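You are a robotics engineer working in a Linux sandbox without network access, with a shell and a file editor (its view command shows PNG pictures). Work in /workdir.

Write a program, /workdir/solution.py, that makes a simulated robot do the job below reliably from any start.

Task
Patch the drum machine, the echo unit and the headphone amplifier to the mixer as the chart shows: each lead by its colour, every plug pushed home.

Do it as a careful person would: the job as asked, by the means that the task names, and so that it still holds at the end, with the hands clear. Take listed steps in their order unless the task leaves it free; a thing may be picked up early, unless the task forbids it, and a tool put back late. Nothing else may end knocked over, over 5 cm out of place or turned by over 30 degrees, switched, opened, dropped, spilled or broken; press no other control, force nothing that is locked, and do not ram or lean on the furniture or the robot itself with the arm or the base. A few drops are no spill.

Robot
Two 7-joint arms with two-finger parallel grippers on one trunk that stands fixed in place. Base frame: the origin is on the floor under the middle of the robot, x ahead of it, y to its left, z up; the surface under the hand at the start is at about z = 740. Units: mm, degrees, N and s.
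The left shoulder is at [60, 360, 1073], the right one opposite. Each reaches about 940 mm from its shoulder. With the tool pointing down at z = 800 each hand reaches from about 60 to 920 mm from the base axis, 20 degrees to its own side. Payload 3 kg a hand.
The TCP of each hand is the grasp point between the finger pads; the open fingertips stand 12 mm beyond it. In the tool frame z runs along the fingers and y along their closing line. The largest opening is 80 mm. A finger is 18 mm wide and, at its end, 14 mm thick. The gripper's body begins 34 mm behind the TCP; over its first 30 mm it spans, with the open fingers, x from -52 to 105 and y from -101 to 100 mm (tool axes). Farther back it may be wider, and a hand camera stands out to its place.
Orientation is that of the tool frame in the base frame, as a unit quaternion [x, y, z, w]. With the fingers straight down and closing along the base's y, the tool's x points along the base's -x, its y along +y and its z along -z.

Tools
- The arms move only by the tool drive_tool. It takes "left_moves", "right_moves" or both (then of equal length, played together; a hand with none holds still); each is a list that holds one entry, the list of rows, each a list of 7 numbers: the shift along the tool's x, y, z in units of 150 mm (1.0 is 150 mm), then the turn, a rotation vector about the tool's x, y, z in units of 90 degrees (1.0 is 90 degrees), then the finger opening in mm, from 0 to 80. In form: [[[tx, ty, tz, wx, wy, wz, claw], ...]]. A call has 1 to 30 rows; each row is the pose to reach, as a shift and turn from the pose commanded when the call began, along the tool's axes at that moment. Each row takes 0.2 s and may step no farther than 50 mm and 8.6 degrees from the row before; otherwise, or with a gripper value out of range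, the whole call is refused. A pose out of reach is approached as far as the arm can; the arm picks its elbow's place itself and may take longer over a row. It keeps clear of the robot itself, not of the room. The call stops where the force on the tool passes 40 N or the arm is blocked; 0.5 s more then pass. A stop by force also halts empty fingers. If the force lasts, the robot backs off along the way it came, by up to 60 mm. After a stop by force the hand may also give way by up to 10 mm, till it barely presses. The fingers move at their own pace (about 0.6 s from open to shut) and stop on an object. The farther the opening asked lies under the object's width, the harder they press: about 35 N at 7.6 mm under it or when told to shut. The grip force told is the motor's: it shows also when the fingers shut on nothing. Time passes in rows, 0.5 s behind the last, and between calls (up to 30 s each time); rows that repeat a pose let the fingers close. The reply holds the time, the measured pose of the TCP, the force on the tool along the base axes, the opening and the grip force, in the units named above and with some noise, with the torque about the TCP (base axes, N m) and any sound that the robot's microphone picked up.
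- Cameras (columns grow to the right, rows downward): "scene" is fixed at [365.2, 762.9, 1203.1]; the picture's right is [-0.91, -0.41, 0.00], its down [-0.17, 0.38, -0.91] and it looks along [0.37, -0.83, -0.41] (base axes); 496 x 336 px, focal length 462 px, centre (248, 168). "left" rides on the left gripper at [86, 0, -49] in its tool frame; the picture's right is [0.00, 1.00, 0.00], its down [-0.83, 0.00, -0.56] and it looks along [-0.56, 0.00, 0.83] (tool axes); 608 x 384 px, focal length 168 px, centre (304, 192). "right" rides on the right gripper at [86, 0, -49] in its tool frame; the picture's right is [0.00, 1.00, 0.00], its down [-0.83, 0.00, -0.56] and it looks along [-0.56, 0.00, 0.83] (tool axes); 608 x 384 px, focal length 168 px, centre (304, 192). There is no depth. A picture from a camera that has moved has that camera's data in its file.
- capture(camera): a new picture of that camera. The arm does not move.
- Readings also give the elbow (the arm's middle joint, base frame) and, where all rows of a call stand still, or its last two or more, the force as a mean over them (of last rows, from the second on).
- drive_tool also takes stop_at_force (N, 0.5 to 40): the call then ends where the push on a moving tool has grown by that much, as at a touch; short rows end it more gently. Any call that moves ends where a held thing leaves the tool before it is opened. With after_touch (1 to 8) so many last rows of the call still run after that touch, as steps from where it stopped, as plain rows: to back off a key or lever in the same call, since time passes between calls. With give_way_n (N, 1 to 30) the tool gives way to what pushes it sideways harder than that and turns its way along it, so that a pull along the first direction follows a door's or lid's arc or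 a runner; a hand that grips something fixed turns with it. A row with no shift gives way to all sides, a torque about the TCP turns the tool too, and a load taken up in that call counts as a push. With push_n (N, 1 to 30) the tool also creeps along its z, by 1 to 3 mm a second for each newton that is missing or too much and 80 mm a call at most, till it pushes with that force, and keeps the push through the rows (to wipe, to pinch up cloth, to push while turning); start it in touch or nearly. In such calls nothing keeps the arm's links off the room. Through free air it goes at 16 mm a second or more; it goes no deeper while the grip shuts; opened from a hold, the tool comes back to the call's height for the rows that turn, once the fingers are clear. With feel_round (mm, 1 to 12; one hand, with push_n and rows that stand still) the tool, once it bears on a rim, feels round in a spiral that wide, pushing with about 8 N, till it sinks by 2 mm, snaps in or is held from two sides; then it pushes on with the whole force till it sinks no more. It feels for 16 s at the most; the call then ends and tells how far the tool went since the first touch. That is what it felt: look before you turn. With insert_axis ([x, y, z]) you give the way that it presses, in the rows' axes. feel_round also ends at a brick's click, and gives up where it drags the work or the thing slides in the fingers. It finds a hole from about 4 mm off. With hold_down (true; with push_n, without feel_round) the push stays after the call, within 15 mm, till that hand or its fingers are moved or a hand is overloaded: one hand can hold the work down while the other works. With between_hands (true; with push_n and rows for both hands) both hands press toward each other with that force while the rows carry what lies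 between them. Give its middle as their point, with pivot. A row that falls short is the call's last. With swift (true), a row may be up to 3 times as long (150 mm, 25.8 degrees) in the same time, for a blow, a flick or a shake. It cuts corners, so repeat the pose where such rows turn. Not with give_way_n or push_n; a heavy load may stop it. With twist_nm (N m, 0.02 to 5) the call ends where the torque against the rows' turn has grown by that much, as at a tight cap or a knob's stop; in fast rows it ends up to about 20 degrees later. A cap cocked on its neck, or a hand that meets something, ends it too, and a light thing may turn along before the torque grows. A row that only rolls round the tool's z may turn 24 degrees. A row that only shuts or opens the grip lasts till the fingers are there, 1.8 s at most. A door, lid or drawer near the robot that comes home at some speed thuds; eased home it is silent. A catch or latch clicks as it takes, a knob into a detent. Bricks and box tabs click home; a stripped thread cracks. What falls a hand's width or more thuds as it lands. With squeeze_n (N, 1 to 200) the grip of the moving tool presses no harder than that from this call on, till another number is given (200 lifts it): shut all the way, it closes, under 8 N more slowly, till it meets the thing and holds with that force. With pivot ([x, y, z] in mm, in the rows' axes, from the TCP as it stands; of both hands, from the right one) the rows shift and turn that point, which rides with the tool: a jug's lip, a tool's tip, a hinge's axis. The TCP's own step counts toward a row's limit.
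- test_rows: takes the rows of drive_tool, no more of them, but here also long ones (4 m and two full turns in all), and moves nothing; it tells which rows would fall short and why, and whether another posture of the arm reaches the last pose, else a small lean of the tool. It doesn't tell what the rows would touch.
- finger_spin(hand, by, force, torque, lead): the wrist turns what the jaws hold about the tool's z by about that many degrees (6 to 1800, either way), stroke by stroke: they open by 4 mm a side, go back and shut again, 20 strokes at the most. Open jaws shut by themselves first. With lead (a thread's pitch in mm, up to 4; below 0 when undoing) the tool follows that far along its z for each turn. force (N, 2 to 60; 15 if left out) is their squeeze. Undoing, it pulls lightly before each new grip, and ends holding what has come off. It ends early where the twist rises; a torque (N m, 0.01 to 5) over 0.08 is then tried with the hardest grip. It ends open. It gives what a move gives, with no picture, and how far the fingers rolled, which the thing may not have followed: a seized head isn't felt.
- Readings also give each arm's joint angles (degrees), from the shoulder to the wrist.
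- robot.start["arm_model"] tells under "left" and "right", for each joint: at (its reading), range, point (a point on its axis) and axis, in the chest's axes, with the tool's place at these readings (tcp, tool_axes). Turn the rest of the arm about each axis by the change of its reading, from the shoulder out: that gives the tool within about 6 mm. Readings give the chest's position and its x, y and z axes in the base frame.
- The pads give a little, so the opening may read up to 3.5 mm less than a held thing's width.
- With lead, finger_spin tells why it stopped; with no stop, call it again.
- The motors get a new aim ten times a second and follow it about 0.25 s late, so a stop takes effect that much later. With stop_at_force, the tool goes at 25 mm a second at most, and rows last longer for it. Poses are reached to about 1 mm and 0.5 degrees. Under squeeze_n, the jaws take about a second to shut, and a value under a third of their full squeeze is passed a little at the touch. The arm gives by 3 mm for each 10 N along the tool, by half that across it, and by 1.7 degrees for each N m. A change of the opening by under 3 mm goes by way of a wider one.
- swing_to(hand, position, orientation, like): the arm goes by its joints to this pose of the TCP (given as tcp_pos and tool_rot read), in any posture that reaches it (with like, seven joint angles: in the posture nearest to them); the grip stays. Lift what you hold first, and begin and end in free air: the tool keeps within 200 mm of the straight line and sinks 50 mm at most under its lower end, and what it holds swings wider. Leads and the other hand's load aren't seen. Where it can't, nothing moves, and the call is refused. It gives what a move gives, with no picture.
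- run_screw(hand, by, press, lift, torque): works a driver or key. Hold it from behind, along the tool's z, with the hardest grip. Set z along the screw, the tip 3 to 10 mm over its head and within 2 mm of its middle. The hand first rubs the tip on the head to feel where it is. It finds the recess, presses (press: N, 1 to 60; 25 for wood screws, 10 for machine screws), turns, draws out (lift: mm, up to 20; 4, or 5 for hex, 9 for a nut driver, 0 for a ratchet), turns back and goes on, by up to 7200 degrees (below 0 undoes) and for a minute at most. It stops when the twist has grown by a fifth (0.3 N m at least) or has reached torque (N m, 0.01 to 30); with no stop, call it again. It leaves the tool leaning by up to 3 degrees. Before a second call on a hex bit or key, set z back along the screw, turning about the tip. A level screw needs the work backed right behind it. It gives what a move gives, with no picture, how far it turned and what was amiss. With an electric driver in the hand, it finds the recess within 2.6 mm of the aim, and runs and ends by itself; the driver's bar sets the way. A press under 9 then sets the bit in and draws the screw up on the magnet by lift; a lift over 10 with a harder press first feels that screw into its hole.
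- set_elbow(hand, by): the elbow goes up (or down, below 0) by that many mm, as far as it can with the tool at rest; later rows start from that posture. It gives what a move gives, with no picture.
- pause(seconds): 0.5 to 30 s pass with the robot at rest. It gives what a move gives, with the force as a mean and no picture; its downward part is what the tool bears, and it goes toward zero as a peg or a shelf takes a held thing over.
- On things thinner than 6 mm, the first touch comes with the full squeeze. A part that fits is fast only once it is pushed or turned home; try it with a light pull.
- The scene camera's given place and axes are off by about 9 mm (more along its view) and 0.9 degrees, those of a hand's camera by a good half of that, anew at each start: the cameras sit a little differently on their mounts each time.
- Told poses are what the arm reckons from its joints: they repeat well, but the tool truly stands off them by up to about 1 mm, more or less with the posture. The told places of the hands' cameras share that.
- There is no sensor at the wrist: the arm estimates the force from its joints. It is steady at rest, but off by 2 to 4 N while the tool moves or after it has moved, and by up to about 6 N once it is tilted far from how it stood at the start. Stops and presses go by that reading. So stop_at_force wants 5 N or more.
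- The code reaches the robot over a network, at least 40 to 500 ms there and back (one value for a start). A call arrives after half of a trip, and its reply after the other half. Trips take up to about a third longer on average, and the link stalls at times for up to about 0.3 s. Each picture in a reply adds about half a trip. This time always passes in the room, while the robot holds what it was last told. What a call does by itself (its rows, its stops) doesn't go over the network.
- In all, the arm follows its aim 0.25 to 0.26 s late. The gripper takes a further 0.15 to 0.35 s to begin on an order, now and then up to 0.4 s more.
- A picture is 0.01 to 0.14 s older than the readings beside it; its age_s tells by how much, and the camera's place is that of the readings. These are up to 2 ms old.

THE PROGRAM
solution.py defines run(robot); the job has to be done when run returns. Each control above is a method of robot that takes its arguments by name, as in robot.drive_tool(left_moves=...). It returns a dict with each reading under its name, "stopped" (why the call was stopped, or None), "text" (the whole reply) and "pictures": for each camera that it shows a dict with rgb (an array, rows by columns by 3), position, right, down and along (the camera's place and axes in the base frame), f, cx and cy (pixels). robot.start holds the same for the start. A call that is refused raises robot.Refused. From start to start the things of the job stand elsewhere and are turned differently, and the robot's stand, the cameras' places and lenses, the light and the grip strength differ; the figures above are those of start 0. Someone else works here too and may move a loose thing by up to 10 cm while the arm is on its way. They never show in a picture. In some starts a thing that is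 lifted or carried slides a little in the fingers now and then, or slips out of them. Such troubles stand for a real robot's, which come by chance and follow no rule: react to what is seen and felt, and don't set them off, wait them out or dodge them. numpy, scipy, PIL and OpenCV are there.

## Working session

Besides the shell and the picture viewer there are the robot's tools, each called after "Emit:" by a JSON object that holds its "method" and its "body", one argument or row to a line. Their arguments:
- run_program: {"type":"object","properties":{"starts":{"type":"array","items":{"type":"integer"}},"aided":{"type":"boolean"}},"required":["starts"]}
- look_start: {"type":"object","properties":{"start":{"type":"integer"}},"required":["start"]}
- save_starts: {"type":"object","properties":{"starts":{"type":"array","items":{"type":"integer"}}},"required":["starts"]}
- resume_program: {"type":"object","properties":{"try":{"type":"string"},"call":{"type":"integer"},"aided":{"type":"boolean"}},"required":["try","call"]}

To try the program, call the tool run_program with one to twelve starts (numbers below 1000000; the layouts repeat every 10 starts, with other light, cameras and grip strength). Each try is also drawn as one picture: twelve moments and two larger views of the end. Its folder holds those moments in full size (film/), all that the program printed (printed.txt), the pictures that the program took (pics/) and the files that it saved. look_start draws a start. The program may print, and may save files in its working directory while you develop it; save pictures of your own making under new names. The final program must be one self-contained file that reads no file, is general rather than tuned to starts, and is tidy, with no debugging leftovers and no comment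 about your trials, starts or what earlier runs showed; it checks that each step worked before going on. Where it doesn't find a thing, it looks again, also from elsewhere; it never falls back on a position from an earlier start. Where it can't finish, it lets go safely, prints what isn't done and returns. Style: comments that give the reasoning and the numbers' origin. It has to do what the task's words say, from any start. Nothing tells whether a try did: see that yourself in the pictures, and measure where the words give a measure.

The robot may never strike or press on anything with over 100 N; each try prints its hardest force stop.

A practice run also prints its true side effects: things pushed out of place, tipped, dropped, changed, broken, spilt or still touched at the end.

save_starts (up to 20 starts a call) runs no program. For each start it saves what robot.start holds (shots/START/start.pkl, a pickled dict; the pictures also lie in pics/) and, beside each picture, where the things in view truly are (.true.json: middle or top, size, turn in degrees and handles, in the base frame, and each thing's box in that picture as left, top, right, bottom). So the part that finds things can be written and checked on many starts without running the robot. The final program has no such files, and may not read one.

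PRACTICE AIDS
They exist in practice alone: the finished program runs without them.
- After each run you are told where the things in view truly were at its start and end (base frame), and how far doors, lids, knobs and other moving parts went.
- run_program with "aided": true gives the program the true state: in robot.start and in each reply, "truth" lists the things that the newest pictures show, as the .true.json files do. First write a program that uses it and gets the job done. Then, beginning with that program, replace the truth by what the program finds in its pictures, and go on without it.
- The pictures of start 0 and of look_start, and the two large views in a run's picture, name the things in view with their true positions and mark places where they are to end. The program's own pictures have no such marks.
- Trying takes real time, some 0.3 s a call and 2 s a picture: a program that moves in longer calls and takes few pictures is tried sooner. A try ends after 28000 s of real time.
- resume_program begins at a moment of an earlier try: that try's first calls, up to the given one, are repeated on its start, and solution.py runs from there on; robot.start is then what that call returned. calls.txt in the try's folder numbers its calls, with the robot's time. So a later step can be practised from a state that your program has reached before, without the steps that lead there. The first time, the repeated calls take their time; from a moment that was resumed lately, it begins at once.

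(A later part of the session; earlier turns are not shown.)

```bash
cd /workdir; cat src/a_base.py src/b_boxes.py
```

```text
"""Patch the drum machine, the echo unit and the headphone amplifier to the mixer."""
import itertools

import cv2
import numpy as np
from scipy import ndimage
from scipy.optimize import least_squares, minimize
from scipy.spatial.transform import Rotation

UP = np.array([0.0, 0.0, 1.0])
HANDS = ("left", "right")
SIDE = {"left": 1.0, "right": -1.0}
OTHER = {"left": "right", "right": "left"}
DESK = 740.0


class Trouble(Exception):
    """A step did not work; the caller looks afresh and tries again."""


# ---------------------------------------------------------------- geometry

def unit(v):
    v = np.asarray(v, float)
    return v / np.maximum(np.linalg.norm(v, axis=-1, keepdims=True), 1e-9)


def turn(axis, degrees):
    return Rotation.from_rotvec(unit(axis) * np.radians(degrees)).as_matrix()


def heading(degrees):
    return np.array([np.cos(np.radians(degrees)), np.sin(np.radians(degrees)), 0.0])


def bearing(v):
    return np.degrees(np.arctan2(v[1], v[0]))


def tool(yaw, pitch=0.0, roll=0.0):
    """Tool axes. All zero: fingers down, camera on the robot's side. Pitch above 0 raises the camera."""
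    return turn(UP, yaw) @ np.diag([-1.0, 1.0, -1.0]) @ turn([0, 1, 0], pitch) @ turn([1, 0, 0], roll)


def grid(*axes):
    return np.stack(np.meshgrid(*axes, indexing="ij"), -1)


class View:
    """A picture with its camera's place, corrected by the camera's measured mounting error."""

    def __init__(self, picture, hand, tcp, axes, opening, mount):
        self.rgb = np.asarray(picture["rgb"], np.float32)
        self.grey = self.rgb.mean(2)
        self.f, self.centre = picture["f"], np.array([picture["cx"], picture["cy"]], float)
        self.told_eye = np.array(picture["position"], float)
        self.told_axes = np.column_stack([picture["right"], picture["down"], picture["along"]]).astype(float)
        self.hand, self.tcp, self.tool, self.opening = hand, tcp, axes, opening
        self.white = np.ones(3, np.float32)
        self.remount(mount)

    def remount(self, mount):
        """mount: shift (mm) and turn (degrees) of the camera along its own axes."""
        self.cache = {}
        self.eye = self.told_eye + self.told_axes @ mount[:3]
        self.axes = self.told_axes @ Rotation.from_rotvec(mount[3:], degrees=True).as_matrix()

    def project(self, points):
        """Pixel places (the first pixel's middle is 0); far outside for what lies behind the camera."""
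        q = (np.asarray(points, float) - self.eye) @ self.axes
        uv = self.centre - 0.5 + self.f * q[..., :2] / np.maximum(q[..., 2:], 1.0)
        return np.where(q[..., 2:] > 1.0, uv, -999.0)

    def ray(self, uv):
        xy = (np.asarray(uv, float) + 0.5 - self.centre) / self.f
        return unit(np.concatenate([xy, np.ones_like(xy[..., :1])], -1) @ self.axes.T)

    def on_level(self, uv, z):
        d = self.ray(uv)
        return self.eye + d * ((z - self.eye[2]) / np.minimum(d[..., 2], -1e-3))[..., None]

    def sample(self, image, points, outside=0.0):
        """The image's values where these points of the room show."""
        uv = np.clip(self.project(points), -999, 9999).astype(np.float32)
        count = uv[..., 0].size
        flat = np.pad(uv.reshape(-1, 2), ((0, -count % 256), (0, 0))).reshape(-1, 256, 2)
        out = cv2.remap(image, flat, None, cv2.INTER_LINEAR, borderValue=(outside,) * 4)
        return out.reshape((-1,) + image.shape[2:])[:count].reshape(uv.shape[:-1] + image.shape[2:])

    def sees(self, points, margin=4):
        uv = self.project(points)
        size = np.array(self.rgb.shape[1::-1])
        return np.all((uv > margin) & (uv < size - 1 - margin), -1)


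# ---------------------------------------------------------------- the four boxes

# Panels as measured in rectified pictures, from the panel's middle: u toward the back, v to the left.
# tint is the panel's colour as a share of the colour of its jacks' collars.
BOX_DEPTH = 136.0
PANELS = {
    "drum machine": dict(width=166.0, height=45.0, tint=(1.10, 1.10, 0.95), jacks={
        "KICK": (45.0, -16.3), "HAT": (45.0, -58.3), "SNARE": (2.0, -16.3), "TOM": (2.0, -58.3)}),
    "mixer": dict(width=238.0, height=50.5, tint=(0.50, 0.53, 0.58), jacks={
        "CH 1": (45.0, 96.8), "CH 3": (45.0, 51.8), "SEND": (45.0, -43.5), "LEFT": (45.0, -91.5),
        "CH 2": (2.0, 96.8), "CH 4": (2.0, 51.8), "RETURN": (2.0, -43.5), "RIGHT": (2.0, -91.5)}),
    "echo unit": dict(width=78.0, height=45.0, tint=(0.22, 0.66, 0.63), jacks={
        "IN": (45.0, 0.0), "OUT": (2.0, 0.0)}),
    "headphone amp": dict(width=86.0, height=45.0, tint=(0.22, 0.22, 0.23), jacks={
        "LEFT": (45.0, 0.0), "RIGHT": (2.0, 0.0)}),
}
ROW_GAP = 43.0


class Box:
    def __init__(self, name, middle, yaw):
        self.name, self.middle, self.yaw = name, np.array(middle, float), yaw
        self.panel = PANELS[name]
        self.half = np.array([BOX_DEPTH, self.panel["width"]]) / 2

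    def place(self, u, v, w=0.0):
        """A point of the panel's frame in the room."""
        return self.middle + turn(UP, self.yaw) @ [u, v, w]

    def local(self, points):
        return (np.asarray(points, float) - self.middle) @ turn(UP, self.yaw)

    def jack(self, label):
        return self.place(*self.panel["jacks"][label])

    def distance(self, points):
        """From the casing; below 0 inside it."""
        q = self.local(points)
        d = np.concatenate([np.abs(q[..., :2]) - self.half, q[..., 2:]], -1)
        return np.linalg.norm(np.maximum(d, 0), axis=-1) + np.minimum(d.max(-1), 0)

    def corners(self, grow=0.0):
        low = DESK - self.middle[2]
        return np.array([self.place(a * (self.half[0] + grow), b * (self.half[1] + grow), w)
                         for a in (-1, 1) for b in (-1, 1) for w in (low, grow)])


def jack_likeness(top_view, step):
    """A jack is a dark 5 mm hole in an evenly bright 14 mm collar; lettering is not even all round."""
    smooth = cv2.GaussianBlur(top_view, (0, 0), 0.7 / step)
    around = [ndimage.shift(smooth, 4.7 / step * heading(a)[:2], order=1, mode="nearest") for a in range(0, 360, 30)]
    low, high = np.min(around, 0), np.max(around, 0)
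    return (low - smooth - 0.5 * (high - low)) / (high + 20.0)


def find_jacks(view, z, middle, reach, step=1.0):
    """Jacks on the level z within reach (x, y) of middle."""
    points = grid(np.arange(-reach[0], reach[0], step), np.arange(-reach[1], reach[1], step), [0.0])[:, :, 0]
    points = points + [middle[0], middle[1], z]
    score = jack_likeness(view.sample(view.grey, points), step)
    return points[(score > 0.04) & (score == ndimage.maximum_filter(score, int(9 / step)))]


def centre_jack(view, guess, reach=5.0):
    """The hole's middle on the level of guess, to a tenth of a millimetre or two, or None."""
    step = 0.25
    span = np.arange(-reach - 5, reach + 5.01, step)
    points = grid(span, span, [0.0])[:, :, 0] + guess
    if not view.sees(points[::len(span) - 1, ::len(span) - 1]).all():
        return None
    radius = np.linalg.norm(grid(*[np.arange(-5, 5.01, step)] * 2), axis=-1)
    pattern = cv2.GaussianBlur((radius > 2.3).astype(np.float32), (0, 0), 0.8 / step)
    match = cv2.matchTemplate(view.sample(view.grey, points), pattern, cv2.TM_CCOEFF_NORMED,
                              mask=(radius <= 5).astype(np.float32))
    match = np.nan_to_num(match, nan=0.0, posinf=0.0, neginf=0.0)
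    peak = np.unravel_index(match.argmax(), match.shape)
    if match[peak] < 0.75 or min(peak) == 0 or max(peak) == len(match) - 1:
        return None
    weight = np.maximum(match - 0.93 * match[peak], 0)
    weight[np.linalg.norm(grid(*[np.arange(len(match))] * 2) - peak, axis=-1) > 6] = 0
    return guess + np.append(np.array(ndimage.center_of_mass(weight)) * step - reach, 0.0)


def collar_colour(view, jack):
    return np.median(view.sample(view.rgb, [jack + 4.7 * heading(a) for a in range(0, 360, 45)]), 0)


def panel_name(view, back, front):
    """Which box a column of two jacks belongs to, by the panel's colour beside them."""
    side = np.cross(UP, unit(back - front))
    beside = [j + s * side for j in (back, front) for s in (-14, -11, 11, 14)]
    tint = np.median(view.sample(view.rgb, beside), 0) / (collar_colour(view, back) + 1)

    def unlike(name):
        d = np.log(tint + 0.05) - np.log(np.array(PANELS[name]["tint"]) + 0.05)
        return abs(d.mean()) + 2 * d.std()
    name = min(PANELS, key=unlike)
    return name if unlike(name) < 0.7 else None


def fit_box(name, found):
    """The panel's pose that puts its jacks on the places found, {label: point}."""
    model = np.array([complex(*PANELS[name]["jacks"][label]) for label in found])
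    seen = np.array([complex(*p[:2]) for p in found.values()])
    spin = np.vdot(model - model.mean(), seen - seen.mean())
    middle = seen.mean() - model.mean() * spin / abs(spin)
    return Box(name, [middle.real, middle.imag, np.mean([p[2] for p in found.values()])], np.degrees(np.angle(spin)))


def find_boxes(views):
    """Each column of two jacks proposes a pose for its box; the pose that explains most jacks wins."""
    best = {}
    for view in views:
        jacks = find_jacks(view, DESK + 47, view.eye + [90, 0, 0], (190, 330))
        for back, front in itertools.permutations(jacks, 2):
            d = back - front
            name = abs(np.linalg.norm(d) - ROW_GAP) < 5 and abs(bearing(d)) < 35 and panel_name(view, back, front)
            if not name:
                continue
            labels = list(PANELS[name]["jacks"])
            for first, second in zip(labels, labels[len(labels) // 2:]):
                found = {first: back, second: front}
                for _ in range(3):
                    box = fit_box(name, found)
                    for label in labels:
                        gaps = np.linalg.norm(jacks - box.jack(label), axis=1)
                        if gaps.min() < 9:
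                            found[label] = jacks[gaps.argmin()]
                merit = len(found) - np.linalg.norm(box.middle - view.eye) / 1000
                if len(found) > len(labels) / 2 and merit > best.get(name, (0,))[0]:
                    best[name] = (merit, box)
    return {name: box for name, (_, box) in best.items()}


def calibrate(views, boxes):
    """Both cameras' mounting errors and colour casts, and the boxes' poses, from the jacks seen from all sides."""
    names = list(boxes)
    x = np.concatenate([np.zeros(12)] + [[*boxes[n].middle, boxes[n].yaw] for n in names])
    # The mounts are off by some 5 mm and half a degree, more along the view.
    spread = np.tile([4.0, 4.0, 8.0, 0.7, 0.7, 0.7], 2)

    def unpack(x):
        for view in views:
            view.remount(x[:6] if view.hand == "left" else x[6:12])
        return {n: Box(n, p[:3], p[3]) for n, p in zip(names, x[12:].reshape(-1, 4))}

    def misfit(x):
        now = unpack(x)
        jacks = {(n, label): now[n].jack(label) for n in names for label in PANELS[n]["jacks"]}
        pixels = [view.project(jacks[key]) - uv for view, key, uv in sights]
        return np.concatenate(pixels + [0.3 * x[:12] / spread])

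    for reach, slack in ((14.0, 3.0), (7.0, 1.0), (3.0, 0.3)):
        now, sights = unpack(x), []
        for view, n in itertools.product(views, names):
            for label in PANELS[n]["jacks"]:
                guess = now[n].jack(label)
                sight = guess - view.eye
                if np.linalg.norm(sight) < 330 and unit(sight)[2] < -0.4:
                    hole = centre_jack(view, guess, reach)
                    if hole is not None:
                        sights.append((view, (n, label), view.project(hole)))
        if len(sights) < 30:
            raise Trouble("too few jacks seen to set up the cameras")
        x = least_squares(misfit, x, loss="cauchy", f_scale=slack, max_nfev=25).x
    error = np.median(np.linalg.norm(misfit(x)[:-12].reshape(-1, 2), axis=1))
    if error > 0.8:
        raise Trouble("the pictures of the jacks do not agree")
    boxes, whites = unpack(x), {}
    for hand in HANDS:
        collars = np.array([collar_colour(v, boxes[n].jack(label)) for v, (n, label), _ in sights
                            if v.hand == hand and n != "drum machine"])
        whites[hand] = np.median(collars / collars.mean(1, keepdims=True), 0).astype(np.float32)
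    return {"left": x[:6], "right": x[6:12]}, whites, boxes
```

```bash
cd /workdir; cat src/c_leads.py src/d_room.py
```

```text
# ---------------------------------------------------------------- the leads in the pictures

# Colours as they show when the jacks' metal collars are made neutral.
LEAD_COLOURS = {
    "red": (160, 40, 36), "orange": (180, 92, 24), "yellow": (185, 155, 24), "green": (36, 112, 52),
    "blue": (44, 76, 150), "purple": (92, 48, 128), "pink": (200, 116, 148), "black": (50, 49, 48)}
ROOM_COLOURS = {
    "wood": (145, 108, 70), "mixer": (84, 90, 102), "echo unit": (30, 104, 100), "wall": (150, 154, 118)}

# A plug along its axis, from the barrel's middle toward the pin (mm).
BARREL, BARREL_RADIUS, PIN, RELIEF = 12.5, 5.9, 15.0, 10.0
LYING = DESK + 6.0


class Plug:
    def __init__(self, middle, axis, score=1.0):
        self.middle, self.axis, self.score = np.array(middle, float), unit(axis), score

    def at(self, along):
        return self.middle + np.multiply.outer(along, self.axis)


def hue(rgb):
    """Colour without brightness; the offset keeps the grain of dark pixels down."""
    logs = np.log(np.asarray(rgb, np.float32) + 12.0)
    return logs - logs.mean(-1, keepdims=True)


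def pixel_rays(view):
    if "rays" not in view.cache:
        rows, columns = view.rgb.shape[:2]
        view.cache["rays"] = view.ray(grid(np.arange(rows), np.arange(columns))[..., ::-1]).astype(np.float32)
    return view.cache["rays"]


def sight_range(view, boxes):
    """For each pixel, how far it can see before the view's own hand or a box is in the way."""
    if "range" not in view.cache:
        far = np.full(view.rgb.shape[:2], 2000.0, np.float32)
        for box in boxes.values():
            rays, eye = pixel_rays(view) @ turn(UP, box.yaw).astype(np.float32), box.local(view.eye)
            with np.errstate(divide="ignore", invalid="ignore"):
                planes = [(np.float32(b - eye)) / rays for b in ([*-box.half - 1, -60], [*box.half + 1, 1])]
            enter, leave = np.minimum(*planes).max(-1), np.maximum(*planes).min(-1)
            far = np.where((enter < leave) & (enter > 0), np.minimum(far, enter), far)
        gap = view.opening / 2
        parts = [grid([-24, 24], [-108, 108], [-33, -45])]
        for s in (-1, 1):
            parts.append(grid([-11, 11], [s * (gap - 1), s * (gap + 16)], [-12, 14]))
            parts.append(np.concatenate([grid([-12, 12], [s * (gap + 2), s * (gap + 18)], [-10]),
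                                         grid([-14, 14], [s * (gap + 8), s * (gap + 30)], [-38])]))
        for part in parts:
            outline = view.project(view.tcp + part.reshape(-1, 3) @ view.tool.T)
            cv2.fillConvexPoly(far, cv2.convexHull(outline.round().astype(np.int32)), 0.0)
        far[[0, 1, -2, -1]] = far[:, [0, 1, -2, -1]] = 0
        view.cache["range"] = far
    return view.cache["range"]


def ramp(value, zero, one):
    return np.clip((value - zero) / (one - zero), 0, 1)


def colour_maps(view):
    """For each lead, a picture of the share of each pixel that it covers."""
    if "colours" not in view.cache:
        rgb = cv2.GaussianBlur(view.rgb / view.white, (0, 0), 0.6) + 1
        hues = hue(rgb)
        fits = {n: np.exp(-((hues - hue(c)) ** 2).sum(-1) / (2 * 0.13 ** 2))
                for n, c in {**LEAD_COLOURS, **ROOM_COLOURS}.items()}
        total = sum(fits.values()) + 1e-3
        woody = (fits["wood"] > 0.35).astype(np.float32)
        wood = np.array(ROOM_COLOURS["wood"], np.float32)
        if woody.sum() > 2000:
            wood = unit(np.median(rgb[woody > 0], 0)) * np.linalg.norm(wood)
        # Light and exposure vary, so brightness is judged against the wood close by.
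        wood_near = cv2.blur(woody, (35, 35))
        relative = rgb * (wood_near[..., None] + 1e-3) / (cv2.blur(rgb * woody[..., None], (35, 35)) + 1e-3 * wood)
        red, blue = relative[..., 0], relative[..., 2]
        dim = ramp(red, 1.05, 0.9)
        maps = {}
        for name, colour in LEAD_COLOURS.items():
            # On the desk a pixel is a blend of lead and wood, each in unknown shade, and lies in their plane.
            parts = rgb @ np.linalg.pinv(np.array([colour, wood])).astype(np.float32)
            share = parts[..., 0] / np.maximum(parts.sum(-1), 1e-3)
            astray = rgb @ unit(np.cross(colour, wood)) / (np.linalg.norm(rgb, axis=-1) + 30)
            blend = ramp(share, 0.08, 0.9) * ramp(share, 1.9, 1.5)
            # Some blends share a hue: purple with pink, blue with black, orange with shaded wood. Brightness differs.
            if name == "black":
                blend = ramp(red, 0.88, 0.45) * ramp(share, -0.25, 0.35) * ramp(blue, 1.7, 1.4)
            elif name in ("orange", "yellow"):
                blend *= np.maximum(ramp(red, 0.8, 1.0), ramp(share, 0.6, 0.9))
            elif name == "pink":
                blend *= ramp(red, 0.8, 0.95)
            elif name != "red":
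                blend *= dim * (ramp(blue, 0.95, 1.2) if name == "blue" else 1)
            blend *= ramp(np.abs(astray) - 0.05 * np.clip(share, 0, 1), 0.04, 0.01)
            elsewhere = 0 if name == "black" else fits[name] / total
            maps[name] = np.where(wood_near > 0.2, blend, elsewhere).astype(np.float32)
        view.cache["colours"] = maps
    return view.cache["colours"]


def range_for(view, boxes, colour):
    """As sight_range, but black does not show against the casings at all."""
    far = sight_range(view, boxes)
    return np.where(far < 1999, 0, far).astype(np.float32) if colour == "black" else far


def seen_in(views, boxes, colour, images, points):
    """The images' values at points of the room, one row for each view; NaN where it cannot see."""
    rows = []
    for view, image in zip(views, images):
        clear = view.sample(range_for(view, boxes, colour), points) > np.linalg.norm(points - view.eye, axis=-1) - 2
        rows.append(np.where(clear, view.sample(image, points), np.nan))
    return np.array(rows)


def agreed(rows, doubt=0.5):
    """The mean over the views that see a point, drawn toward zero where they are few."""
    return np.nansum(rows, 0) / (np.isfinite(rows).sum(0) + doubt)


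def plug_outline(eye, rays, middle, axis):
    """How far (mm) each ray passes outside a plug's coloured parts, and where along the plug."""
    cos = rays @ axis
    sin = np.sqrt(np.maximum(1 - cos ** 2, 0.01))
    across = np.abs(np.cross(axis, rays) @ (middle - eye)) / sin
    along = (cos * (rays @ (middle - eye)) - axis @ (middle - eye)) / sin ** 2
    outside = []
    for start, end, radius in ((-BARREL, BARREL, BARREL_RADIUS), (-BARREL - RELIEF, 0, 3.2), (-45, 0, 2.0)):
        cap = np.sqrt(np.maximum(radius ** 2 - across ** 2, 0)) * np.abs(cos)
        outside.append(np.maximum(across - radius, np.maximum(start - along, along - end) * sin - cap))
    return np.min(outside, 0), along


def fit_plug(views, boxes, colour, plug, lying=False):
    """Lay a plug's outline over the colour in all views. Its score is 1 for a full match."""
    for _ in range(2):
        patches = []
        for view in views:
            distance = np.linalg.norm(plug.middle - view.eye)
            if distance > 420 or not view.sees(plug.middle):
                continue
            u, v = view.project(plug.middle).round().astype(int)
            half, step = int(50 * view.f / distance) + 4, 1 + int(110 / distance)
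            window = np.s_[max(v - half, 0):v + half:step, max(u - half, 0):u + half:step]
            rays = pixel_rays(view)[window].reshape(-1, 3)
            outside, along = plug_outline(view.eye, rays, plug.middle, plug.axis)
            near = (outside < 6) & (along > -34)
            near |= plug_outline(view.eye, rays, plug.at(BARREL), plug.axis)[0] < 2
            use = near & (range_for(view, boxes, colour)[window].ravel() > distance - 8)
            if (use & (outside < 0)).sum() > 0.5 * (near & (outside < 0)).sum() + 4:
                shown = colour_maps(view)[colour][window].ravel()[use]
                patches.append((view.eye, rays[use], shown, 0.6 * distance / view.f))
        if len(patches) < 2:
            return Plug(plug.middle, plug.axis, 0.0)
        side = unit(np.cross(UP, plug.axis) + [1e-3, 0, 0])

        def pose(x, old=plug, side=side):
            if lying:
                return np.array([*old.middle[:2] + x[:2], LYING]), heading(bearing(old.axis) + 3 * x[2])
            return old.middle + x[:3], unit(old.axis + (x[3] * side + x[4] * np.cross(old.axis, side)) / 20)

        def drawn(x, patches=patches):
            return np.concatenate([0.5 - 0.5 * np.tanh(plug_outline(eye, rays, *pose(x))[0] / (2 * blur))
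                                   for eye, rays, _, blur in patches])

        shown = np.concatenate([patch[2] for patch in patches])
        x = least_squares(lambda x: np.append(drawn(x) - shown, 0.03 * x), np.zeros(3 if lying else 5),
                          max_nfev=12, xtol=1e-2, ftol=1e-3).x
        plug = Plug(*pose(x), 1 - ((drawn(x) - shown) ** 2).sum() / (drawn(x) ** 2).sum())
    return plug


def guess_plug(views, boxes, colour, near, lying):
    """The plug's rough pose, by trying a few marks of its shape in many places and directions."""
    step, half = 1.5, 48
    corner = near - half
    room = corner + step * grid(*[np.arange(2 * half / step + 1)] * 3)
    if lying:
        corner[2], room = LYING, room[:, :, :1] * [1, 1, 0] + LYING * UP
    shown = agreed(seen_in(views, boxes, colour, [colour_maps(v)[colour] for v in views], room))
    # along, across, weight: the colour fills the barrel, runs on as the cable, and ends at the pin.
    marks = np.array([(a, b, 1.0) for a in (-10, -3, 3, 10) for b in (-3.5, 3.5)]
                     + [(a, 0, 1.5) for a in (-17, -24, -31)] + [(a, b, -1.0) for a in (19, 25) for b in (-3, 3)]
                     + [(a, b, -0.7) for a in (-8, 0, 8) for b in (-10, 10)]
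                     + [(a, b, -0.7) for a in (-19, -27) for b in (-7, 7)])
    tilts = np.radians([0] if lying else [0, -25, 25, -50, 50, -75])
    axes = np.array([heading(a) * np.cos(t) + UP * np.sin(t) for t in tilts for a in range(0, 360, 10)])
    spots = marks[:, :1] * axes[:, None] + marks[:, 1:2] * unit(np.cross(UP, axes))[:, None]
    shifts = np.arange(-10, 11, 2.5)
    middles = near + grid(shifts, shifts, [LYING - near[2]] if lying else shifts[::2]).reshape(-1, 3)
    cells = ((middles[:, None, None] + spots - corner) / step).round().astype(int)
    merit = shown[tuple(np.moveaxis(cells, -1, 0))] @ marks[:, 2] - 0.8 * np.abs(axes[:, 2])
    i, j = np.unravel_index(merit.argmax(), merit.shape)
    return Plug(middles[i], axes[j])


def find_plugs(views, boxes, colour, low, high, most=3):
    """The plugs of a colour in the room between the corners low and high, best first."""
    # A barrel shows as a patch three times as thick as the cable.
    thick = [cv2.distanceTransform((colour_maps(v)[colour] > 0.45).astype(np.uint8), cv2.DIST_L2, 3) / v.f
             for v in views]
    points = grid(*[np.arange(a, b + 1, step) for a, b, step in zip(low, high, (3.0, 3.0, 5.0))]).reshape(-1, 3)
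    radii = seen_in(views, boxes, colour, thick, points) * [np.linalg.norm(points - v.eye, axis=1) for v in views]
    merit = agreed(ramp(radii, 2.5, 6.0) * ramp(radii, 16, 11), 1.0)
    plugs = []
    for _ in range(most):
        if merit.max() < 0.15:
            break
        near = points[merit.argmax()]
        plug = fit_plug(views, boxes, colour, guess_plug(views, boxes, colour, near, False))
        if near[2] < LYING + 18:
            # Height and tilt show less well than the rest, and most plugs lie flat on the desk.
            flat = fit_plug(views, boxes, colour, guess_plug(views, boxes, colour, near, True), True)
            if flat.score > plug.score - 0.025 or plug.middle[2] < LYING - 1:
                plug = flat
        merit[np.linalg.norm(points - near, axis=1) < 30] = 0
        if plug.score > 0.6 and all(np.linalg.norm(plug.middle - p.middle) > 20 for p in plugs):
            plugs.append(plug)
    return sorted(plugs, key=lambda p: -p.score)


# ---------------------------------------------------------------- the chart and the desk's edge

class Chart:
    """The sheet on its stand: the middle of its lower edge, and its turn."""
    SIZE, LEAN = (420.0, 310.0), 27.0

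    def __init__(self, foot, yaw):
        self.foot, self.yaw = np.array(foot, float), yaw

    def distance(self, points):
        """From the wedge of sheet and stand; below 0 inside it."""
        q = (np.asarray(points, float) - self.foot) @ turn(UP, self.yaw)
        tilted = q @ turn([0, 1, 0], self.LEAN)
        d = np.stack([-tilted[..., 0], np.abs(q[..., 1]) - self.SIZE[0] / 2, tilted[..., 2] - self.SIZE[1]], -1)
        return np.linalg.norm(np.maximum(d, 0), axis=-1) + np.minimum(d.max(-1), 0)


def find_chart(views, boxes):
    """The sheet's lower edge is where the wood ends in all views of the desk's level."""
    xs, ys = np.arange(800.0, 1100, 2), np.arange(-500.0, 500, 2)
    papers = []
    for view in views:
        rgb = view.rgb / view.white
        paper = ramp(np.linalg.norm(hue(rgb), axis=-1), 0.25, 0.15) * ramp(view.grey, 60, 90)
        papers.append(cv2.morphologyEx(paper.astype(np.float32), cv2.MORPH_CLOSE, np.ones((5, 5))))
    paper = agreed(seen_in(views, boxes, None, papers, grid(xs, ys, [DESK + 2])[:, :, 0]), 0.2)
    best = (0.0, None)
    half = int(Chart.SIZE[0] / 4)
    for yaw in np.arange(-25.0, 25.1, 1.0):
        shear = -np.tan(np.radians(yaw))
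        square = ndimage.affine_transform(paper, [[1, shear], [0, 1]], offset=(-shear * len(ys) / 2, 0), order=1)
        edge = ndimage.correlate1d(square, [-1, -1, -1, 1, 1, 1], axis=0) / 3
        merit = ndimage.uniform_filter1d(edge, int(2 * half * np.cos(np.radians(yaw))), axis=1)
        i, j = np.unravel_index(merit.argmax(), merit.shape)
        if merit[i, j] > best[0]:
            best = (merit[i, j], Chart([xs[i] - 1 + shear * ys[j], ys[j], DESK], yaw))
    return best[1] if best[0] > 0.3 else None


def find_desk_edge(views, boxes):
    """The x of the desk's front edge: the step in brightness that lies at the same place in all views."""
    front = min(box.middle[0] for box in boxes.values()) - BOX_DEPTH / 2
    xs = np.arange(front - 120, front + 30)
    points = grid(xs, np.arange(-450.0, 450, 10), [DESK])[:, :, 0]
    rows = seen_in(views, boxes, None, [np.log(v.grey + 10) for v in views], points)
    steps = np.clip(rows[:, 4:] - rows[:, :-4], -0.4, 0.4)
    return xs[2 + agreed(np.moveaxis(steps, 1, 2).reshape(-1, len(xs) - 4), 20).argmax()]


class Room:
    """What the hands have to keep clear of."""

    def __init__(self, boxes, chart, edge):
        self.boxes, self.chart, self.edge = boxes, chart, edge
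        self.plugged = {}  # (box, label): colour

    def jack(self, key):
        return self.boxes[key[0]].jack(key[1])

    def back(self):
        """The x of the hindmost corner of any box."""
        return max(box.corners()[:, 0].max() for box in self.boxes.values())

    def clearance(self, points):
        """From the chart, the casings, their knobs and the plugs that stand in them."""
        gaps = [self.chart.distance(points)]
        for box in self.boxes.values():
            # Knobs and keys stand 14 mm high on the front third of each panel.
            knobs = np.linalg.norm(np.maximum(np.abs(box.local(points) - [-45, 0, 0]) - [23, box.half[1], 15], 0), axis=-1)
            gaps += [box.distance(points), knobs]
        for key in self.plugged:
            d = points - self.jack(key)
            gaps.append(np.linalg.norm(d - np.clip(d[..., 2:], 0, 2 * BARREL + RELIEF) * UP, axis=-1) - BARREL_RADIUS)
        return np.min(gaps, 0)
```

```bash
cd /workdir; cat src/e_arms.py src/f_grasp.py
```

```text
# ---------------------------------------------------------------- the arms

def posture(hand, tcp, axes):
    """The wrist's distance from the shoulder and the last joint's angle, with the elbow up.

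    From the arm model: the last axis starts 207 mm behind the TCP and 88 mm beside the wrist,
    and the two links are 327 and 393 mm long.
    """
    along = axes[:, 2]
    home = np.array([60.0, 360.0 * SIDE[hand], 1073.0]) - (tcp - 207 * along)
    reach = np.linalg.norm(home - 88 * unit(home - along * (home @ along)))
    bend = np.arccos(np.clip((reach ** 2 + 393 ** 2 - 327 ** 2) / (2 * 393 * reach), -1, 1))
    forearm = unit(home) * np.cos(bend) + unit(UP - unit(home) * unit(home)[2]) * np.sin(bend)
    joint = SIDE[hand] * np.degrees(np.arctan2(forearm @ axes[:, 1], forearm @ axes[:, 0]))
    return reach, (joint + 225) % 360 - 225


def in_reach(hand, tcp, axes, spare=6.0):
    reach, joint = posture(hand, tcp, axes)
    return reach < 719 - spare and -203 < joint < 114


def lean_and_yaw(hand, axes):
    """Tool axes as a lean (rotation vector) from straight down, after a yaw within the wrist's one turn."""
    lean = unit(np.cross(-UP, axes[:, 2])) * np.arccos(np.clip(-axes[2, 2], -1, 1))
    yaw = bearing(-Rotation.from_rotvec(-lean).apply(axes[:, 0]))
    return np.append(np.degrees(lean), SIDE[hand] * ((SIDE[hand] * yaw + 235) % 360 - 235))


def between(hand, start, end, step, angle_step=7.5):
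    """Poses on a straight line from start to end; the wrist turns the way its joint can."""
    a, b = lean_and_yaw(hand, start[1]), lean_and_yaw(hand, end[1])
    turning = np.hypot(np.linalg.norm(b[:3] - a[:3]), b[3] - a[3])
    count = int(np.ceil(max(np.linalg.norm(end[0] - start[0]) / step, turning / angle_step, 1e-6)))
    poses = []
    for k in np.arange(1, count + 1) / count:
        now = a + k * (b - a)
        poses.append((start[0] + k * (end[0] - start[0]),
                      Rotation.from_rotvec(now[:3], degrees=True).as_matrix() @ tool(now[3])))
    return poses


def finger_points(opening):
    return np.concatenate([grid([-9, 0, 9], s * (opening / 2 + np.array(ys)), [z]).reshape(-1, 3)
                           for s in (-1, 1) for ys, z in (([0, 7, 14], 12), ([0, 16], -4), ([8, 24], -20))])


# The hand's outline in its own axes: palm, the block opposite the camera, the camera, the wrist.
BODY_POINTS = np.concatenate([
    grid([-20, 20], np.linspace(-101, 101, 15), [-35, -60, -90]).reshape(-1, 3),
    grid([-52, -36], [-22, 0, 22], [-43, -80]).reshape(-1, 3),
    [(x, y, z) for y in (-14, 14) for x, z in ((96, -51), (110, -71), (75, -62), (50, -80))],
    [55 * heading(a) - z * UP for a in range(0, 360, 30) for z in (115, 160, 210)]])


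class Arms:
    """The robot's two arms and hand cameras."""

    def __init__(self, robot):
        self.robot, self.told = robot, dict(robot.start)
        self.opening = dict.fromkeys(HANDS, 80.0)
        self.mounts = dict.fromkeys(HANDS, np.zeros(6))
        self.whites = dict.fromkeys(HANDS, np.ones(3, np.float32))

    def note(self, reply):
        self.told.update(reply)
        return reply

    def pose(self, hand):
        return np.array(self.told[hand + "_tcp_pos"]), Rotation.from_quat(self.told[hand + "_tool_rot"]).as_matrix()

    def width(self, hand):
        return self.told[hand + "_grip_width"]

    def look(self, hand):
        picture = self.note(self.robot.capture(camera=hand))["pictures"][hand]
        view = View(picture, hand, *self.pose(hand), self.width(hand), self.mounts[hand])
        view.white = self.whites[hand]
        return view

    def rows(self, hand, poses):
        tcp, axes = self.pose(hand)
        return [[[*map(float, (p - tcp) @ axes / 150),
                  *map(float, Rotation.from_matrix(axes.T @ r).as_rotvec(degrees=True) / 90), self.opening[hand]]
                 for p, r in poses]]

    def drive(self, paths, **options):
        """One call that takes each hand through its poses."""
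        count = max(map(len, paths.values()))
        moves = {hand + "_moves": self.rows(hand, poses + poses[-1:] * (count - len(poses)))
                 for hand, poses in paths.items()}
        return self.note(self.robot.drive_tool(**moves, **options))

    def follow(self, corners, step=36.0, **options):
        """Take each hand through its list of corner poses; raises Trouble if it is stopped or falls short."""
        paths = {}
        for hand, poses in corners.items():
            poses = [self.pose(hand)] + poses
            paths[hand] = [p for a, b in zip(poses, poses[1:]) for p in between(hand, a, b, step)]
        # Up to 22 rows keep a call's whole turn under 180 degrees.
        for first in range(0, max(map(len, paths.values())), 22):
            part = {hand: poses[first:first + 22] for hand, poses in paths.items() if poses[first:]}
            reply = self.drive(part, **options)
            if reply["stopped"]:
                raise Trouble(reply["stopped"])
            for hand, poses in part.items():
                tcp, axes = self.pose(hand)
                if np.linalg.norm(tcp - poses[-1][0]) > 10 or np.trace(axes.T @ poses[-1][1]) < 2.98:
                    raise Trouble(f"the {hand} hand fell short of {poses[-1][0].round()}")

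    def move(self, hand, tcp, axes=None, **options):
        self.follow({hand: [(np.asarray(tcp, float), self.pose(hand)[1] if axes is None else axes)]}, **options)

    def settle(self, hand, tcp, axes, within=0.5):
        """Friction in the joints leaves the tool up to a millimetre or two off; nudge it to the place."""
        for _ in range(4):
            if np.linalg.norm(self.pose(hand)[0] - tcp) > within:
                self.move(hand, tcp, axes)

    def feel(self, hand, shift, force, step=2.0):
        """Shift slowly, up to a touch of that force. The stop comes 0.25 s late: at 10 mm/s, some 8 N later."""
        tcp, axes = self.pose(hand)
        return self.drive({hand: between(hand, (tcp, axes), (tcp + shift, axes), step)[:30]}, stop_at_force=force)

    def grip(self, hand, opening):
        """Set the fingers, and tell how wide they stay."""
        self.opening[hand] = float(opening)
        for _ in range(3):
            reply = self.drive({hand: [self.pose(hand)] * 3})
            if not reply["stopped"]:
                break
        return self.width(hand)


# ---------------------------------------------------------------- choosing a grasp

class Grasp:
    """A pose of the hand about a plug. held is the plug in the tool's axes once the fingers have shut."""

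    def __init__(self, plug, yaw, pitch, roll):
        self.plug, self.axes = plug, tool(bearing(plug.axis) + yaw, pitch, roll)
        self.opening = 22.0 + 30 * abs(np.sin(np.radians(yaw)))
        # The pads go as deep over the barrel as the desk allows, with 1.5 mm to spare.
        self.tcp = plug.middle - 3.0 * self.axes[:, 2]
        self.tcp[2] = max(self.tcp[2], DESK + 1.5 - (finger_points(self.opening) @ self.axes[2]).min())
        across = self.axes[:, 1] * [1, 1, 0]
        self.tcp += across * (self.axes[:, 1] @ (plug.middle - self.tcp)) / (across @ across)
        # The plug turns into line with the closing fingers; they stay 2 mm behind the barrel's face.
        line = np.cross(self.axes[:, 1], unit(np.cross(plug.axis, across)))
        axis = unit(line @ self.axes) * np.sign(line @ plug.axis)
        tips = np.array([[-9.0, 0, 12], [9, 0, 12]])
        ahead = ((tips - (plug.middle - self.tcp) @ self.axes) @ axis).max()
        self.tcp -= self.axes @ axis * max(ahead - BARREL + 2, 0)
        self.held = Plug((plug.middle - self.tcp) @ self.axes * [1, 0, 1], axis)
        # How far the pads reach past the barrel's axis.
        self.bite = ((tips - self.held.middle) @ [-axis[2], 0, axis[0]] * np.sign(axis[0])).max()

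    def fingers(self):
        return self.tcp + finger_points(self.opening) @ self.axes.T

    def body(self):
        return self.tcp + BODY_POINTS @ self.axes.T


def choose_grasp(room, hand, plug, clutter):
    """The least awkward grasp that is in reach and clear of the room, with its cost; or None."""
    tilt = np.degrees(np.arcsin(-plug.axis[2]))
    options = []
    for turned, twist, lean, roll in itertools.product(
            (0, 180), (0, 8, -8, 16, -16, 24, -24), range(-40, 41, 10), (0, 4, -4, 8, -8)):
        # The hand leans back over the cable by at most 45 degrees, or the cable meets the palm. With the
        # camera over the pin it has to lean, to leave room for the second hand.
        back, least = tilt + lean, 12 if turned else -5
        if least <= back <= 45:
            cost = (twist / 12) ** 2 + ((back - least - 8) / 22) ** 2 + (lean / 40) ** 2 + (roll / 5) ** 2 + turned / 150
            options.append((cost, turned + twist, lean if turned else -lean, roll))
    best = None
    for cost, yaw, pitch, roll in sorted(options):
        if best and cost > best[0]:
            break
        grasp = Grasp(plug, yaw, pitch, roll)
        if grasp.bite < 2.5 or not in_reach(hand, grasp.tcp, grasp.axes):
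            continue
        body = grasp.body()
        gap = min(room.clearance(body).min(), room.clearance(grasp.fingers()).min() + 2, body[:, 2].min() - DESK)
        if gap > 4:
            cost += max(12 - gap, 0) / 4 + 6 * clutter(grasp.tcp, grasp.axes, grasp.opening)
            if not best or cost < best[0]:
                best = (cost, grasp)
    return best


def clutter_measure(views, boxes, colour):
    """A measure, 0 to 1, of how much of other leads lies where the fingers come down and close."""
    others = [np.max([m for name, m in colour_maps(v).items() if name != colour], 0) for v in views]
    corner, step = np.array([500.0, -800.0, DESK + 4]), 2.0
    points = corner + step * grid(np.arange(250), np.arange(800), [0])[:, :, 0]
    leads = ramp(agreed(seen_in(views, boxes, None, others, points)), 0.3, 0.8)

    def measure(tcp, axes, opening, width=9.0):
        ys = np.arange(9, opening / 2 + 16, 3)
        spots = tcp + grid(np.linspace(-width, width, 5), np.append(ys, -ys), [12]).reshape(-1, 3) @ axes.T
        found = np.sort(ndimage.map_coordinates(leads, ((spots - corner) / step)[:, :2].T, order=1))
        return found[-len(found) // 6:].mean()
    return measure


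def choose_landing(room, hand, jack, clutter, directions):
    """A place within a lead's length of the jack where a plug is easily taken up again."""
    options = []
    for direction in directions:
        # A plugged lead's free end comes to lie some 205 mm from the jack, give or take 25.
        plug = Plug([*(jack + 205 * heading(direction))[:2], LYING], heading(direction))
        plans = [choose_grasp(room, hand, Plug(plug.at(along), plug.axis), lambda *_: 0) for along in (0, -30)]
        if plans[0] and plug.middle[0] > room.edge + 70:
            cost = plans[0][0] + (plans[1][0] if plans[1] else 6) / 2
            cost += 5 * clutter(plug.middle, tool(direction), 60, 25)
            options.append((cost + max(45 - room.clearance(plug.middle), 0) / 15, direction))
    return jack + 205 * heading(min(options)[1] if options else directions[0])


def choose_stroke(room, hand, plugs):
    """A sideways stroke of the shut fingers that brings a plug to where it can be gripped: (start, axes, shift)."""
    def stroke(point, push, way, height):
        # The fingers may slant to reach farther, with the camera on their upper side.
        for yaw, pitch in ((0, 0), (180, 0), (0, 15), (180, 15), (0, 24), (0, 32), (0, 40)):
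            axes = tool(bearing(push) + yaw, pitch)
            start = point - 20 * push - 12 * axes[:, 2]
            start[2] = height - (finger_points(0) @ axes[2]).min()
            outline = np.concatenate([BODY_POINTS, finger_points(0)]) @ axes.T
            if all(in_reach(hand, tcp, axes) and room.clearance(tcp + outline).min() > 3
                   for tcp in (start, start + way * push)):
                return start, axes, way * push
        return None

    for way, sign, plug in itertools.product((25, 50, 75, 100), (1, -1), plugs):
        push = sign * unit(np.cross(UP, plug.axis))
        found = stroke(plug.at(-4), push, way + 10, plug.middle[2] - 4)
        if found and choose_grasp(room, hand, Plug(plug.middle + (way - 8) * push, plug.axis), lambda *_: 0):
            return found
    # Past the arm's reach, the plug follows its cable. That is thin, so the fingertips brush the desk.
    for along, way, plug in itertools.product((-50, -80, -115, -150), (95, 70), plugs):
        push = unit(np.cross(UP, plug.axis))
        push *= -np.sign(push[0])
        found = stroke(plug.at(along) - 5 * push, push, way, DESK - 3)
        if found:
            return found
    return None
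```

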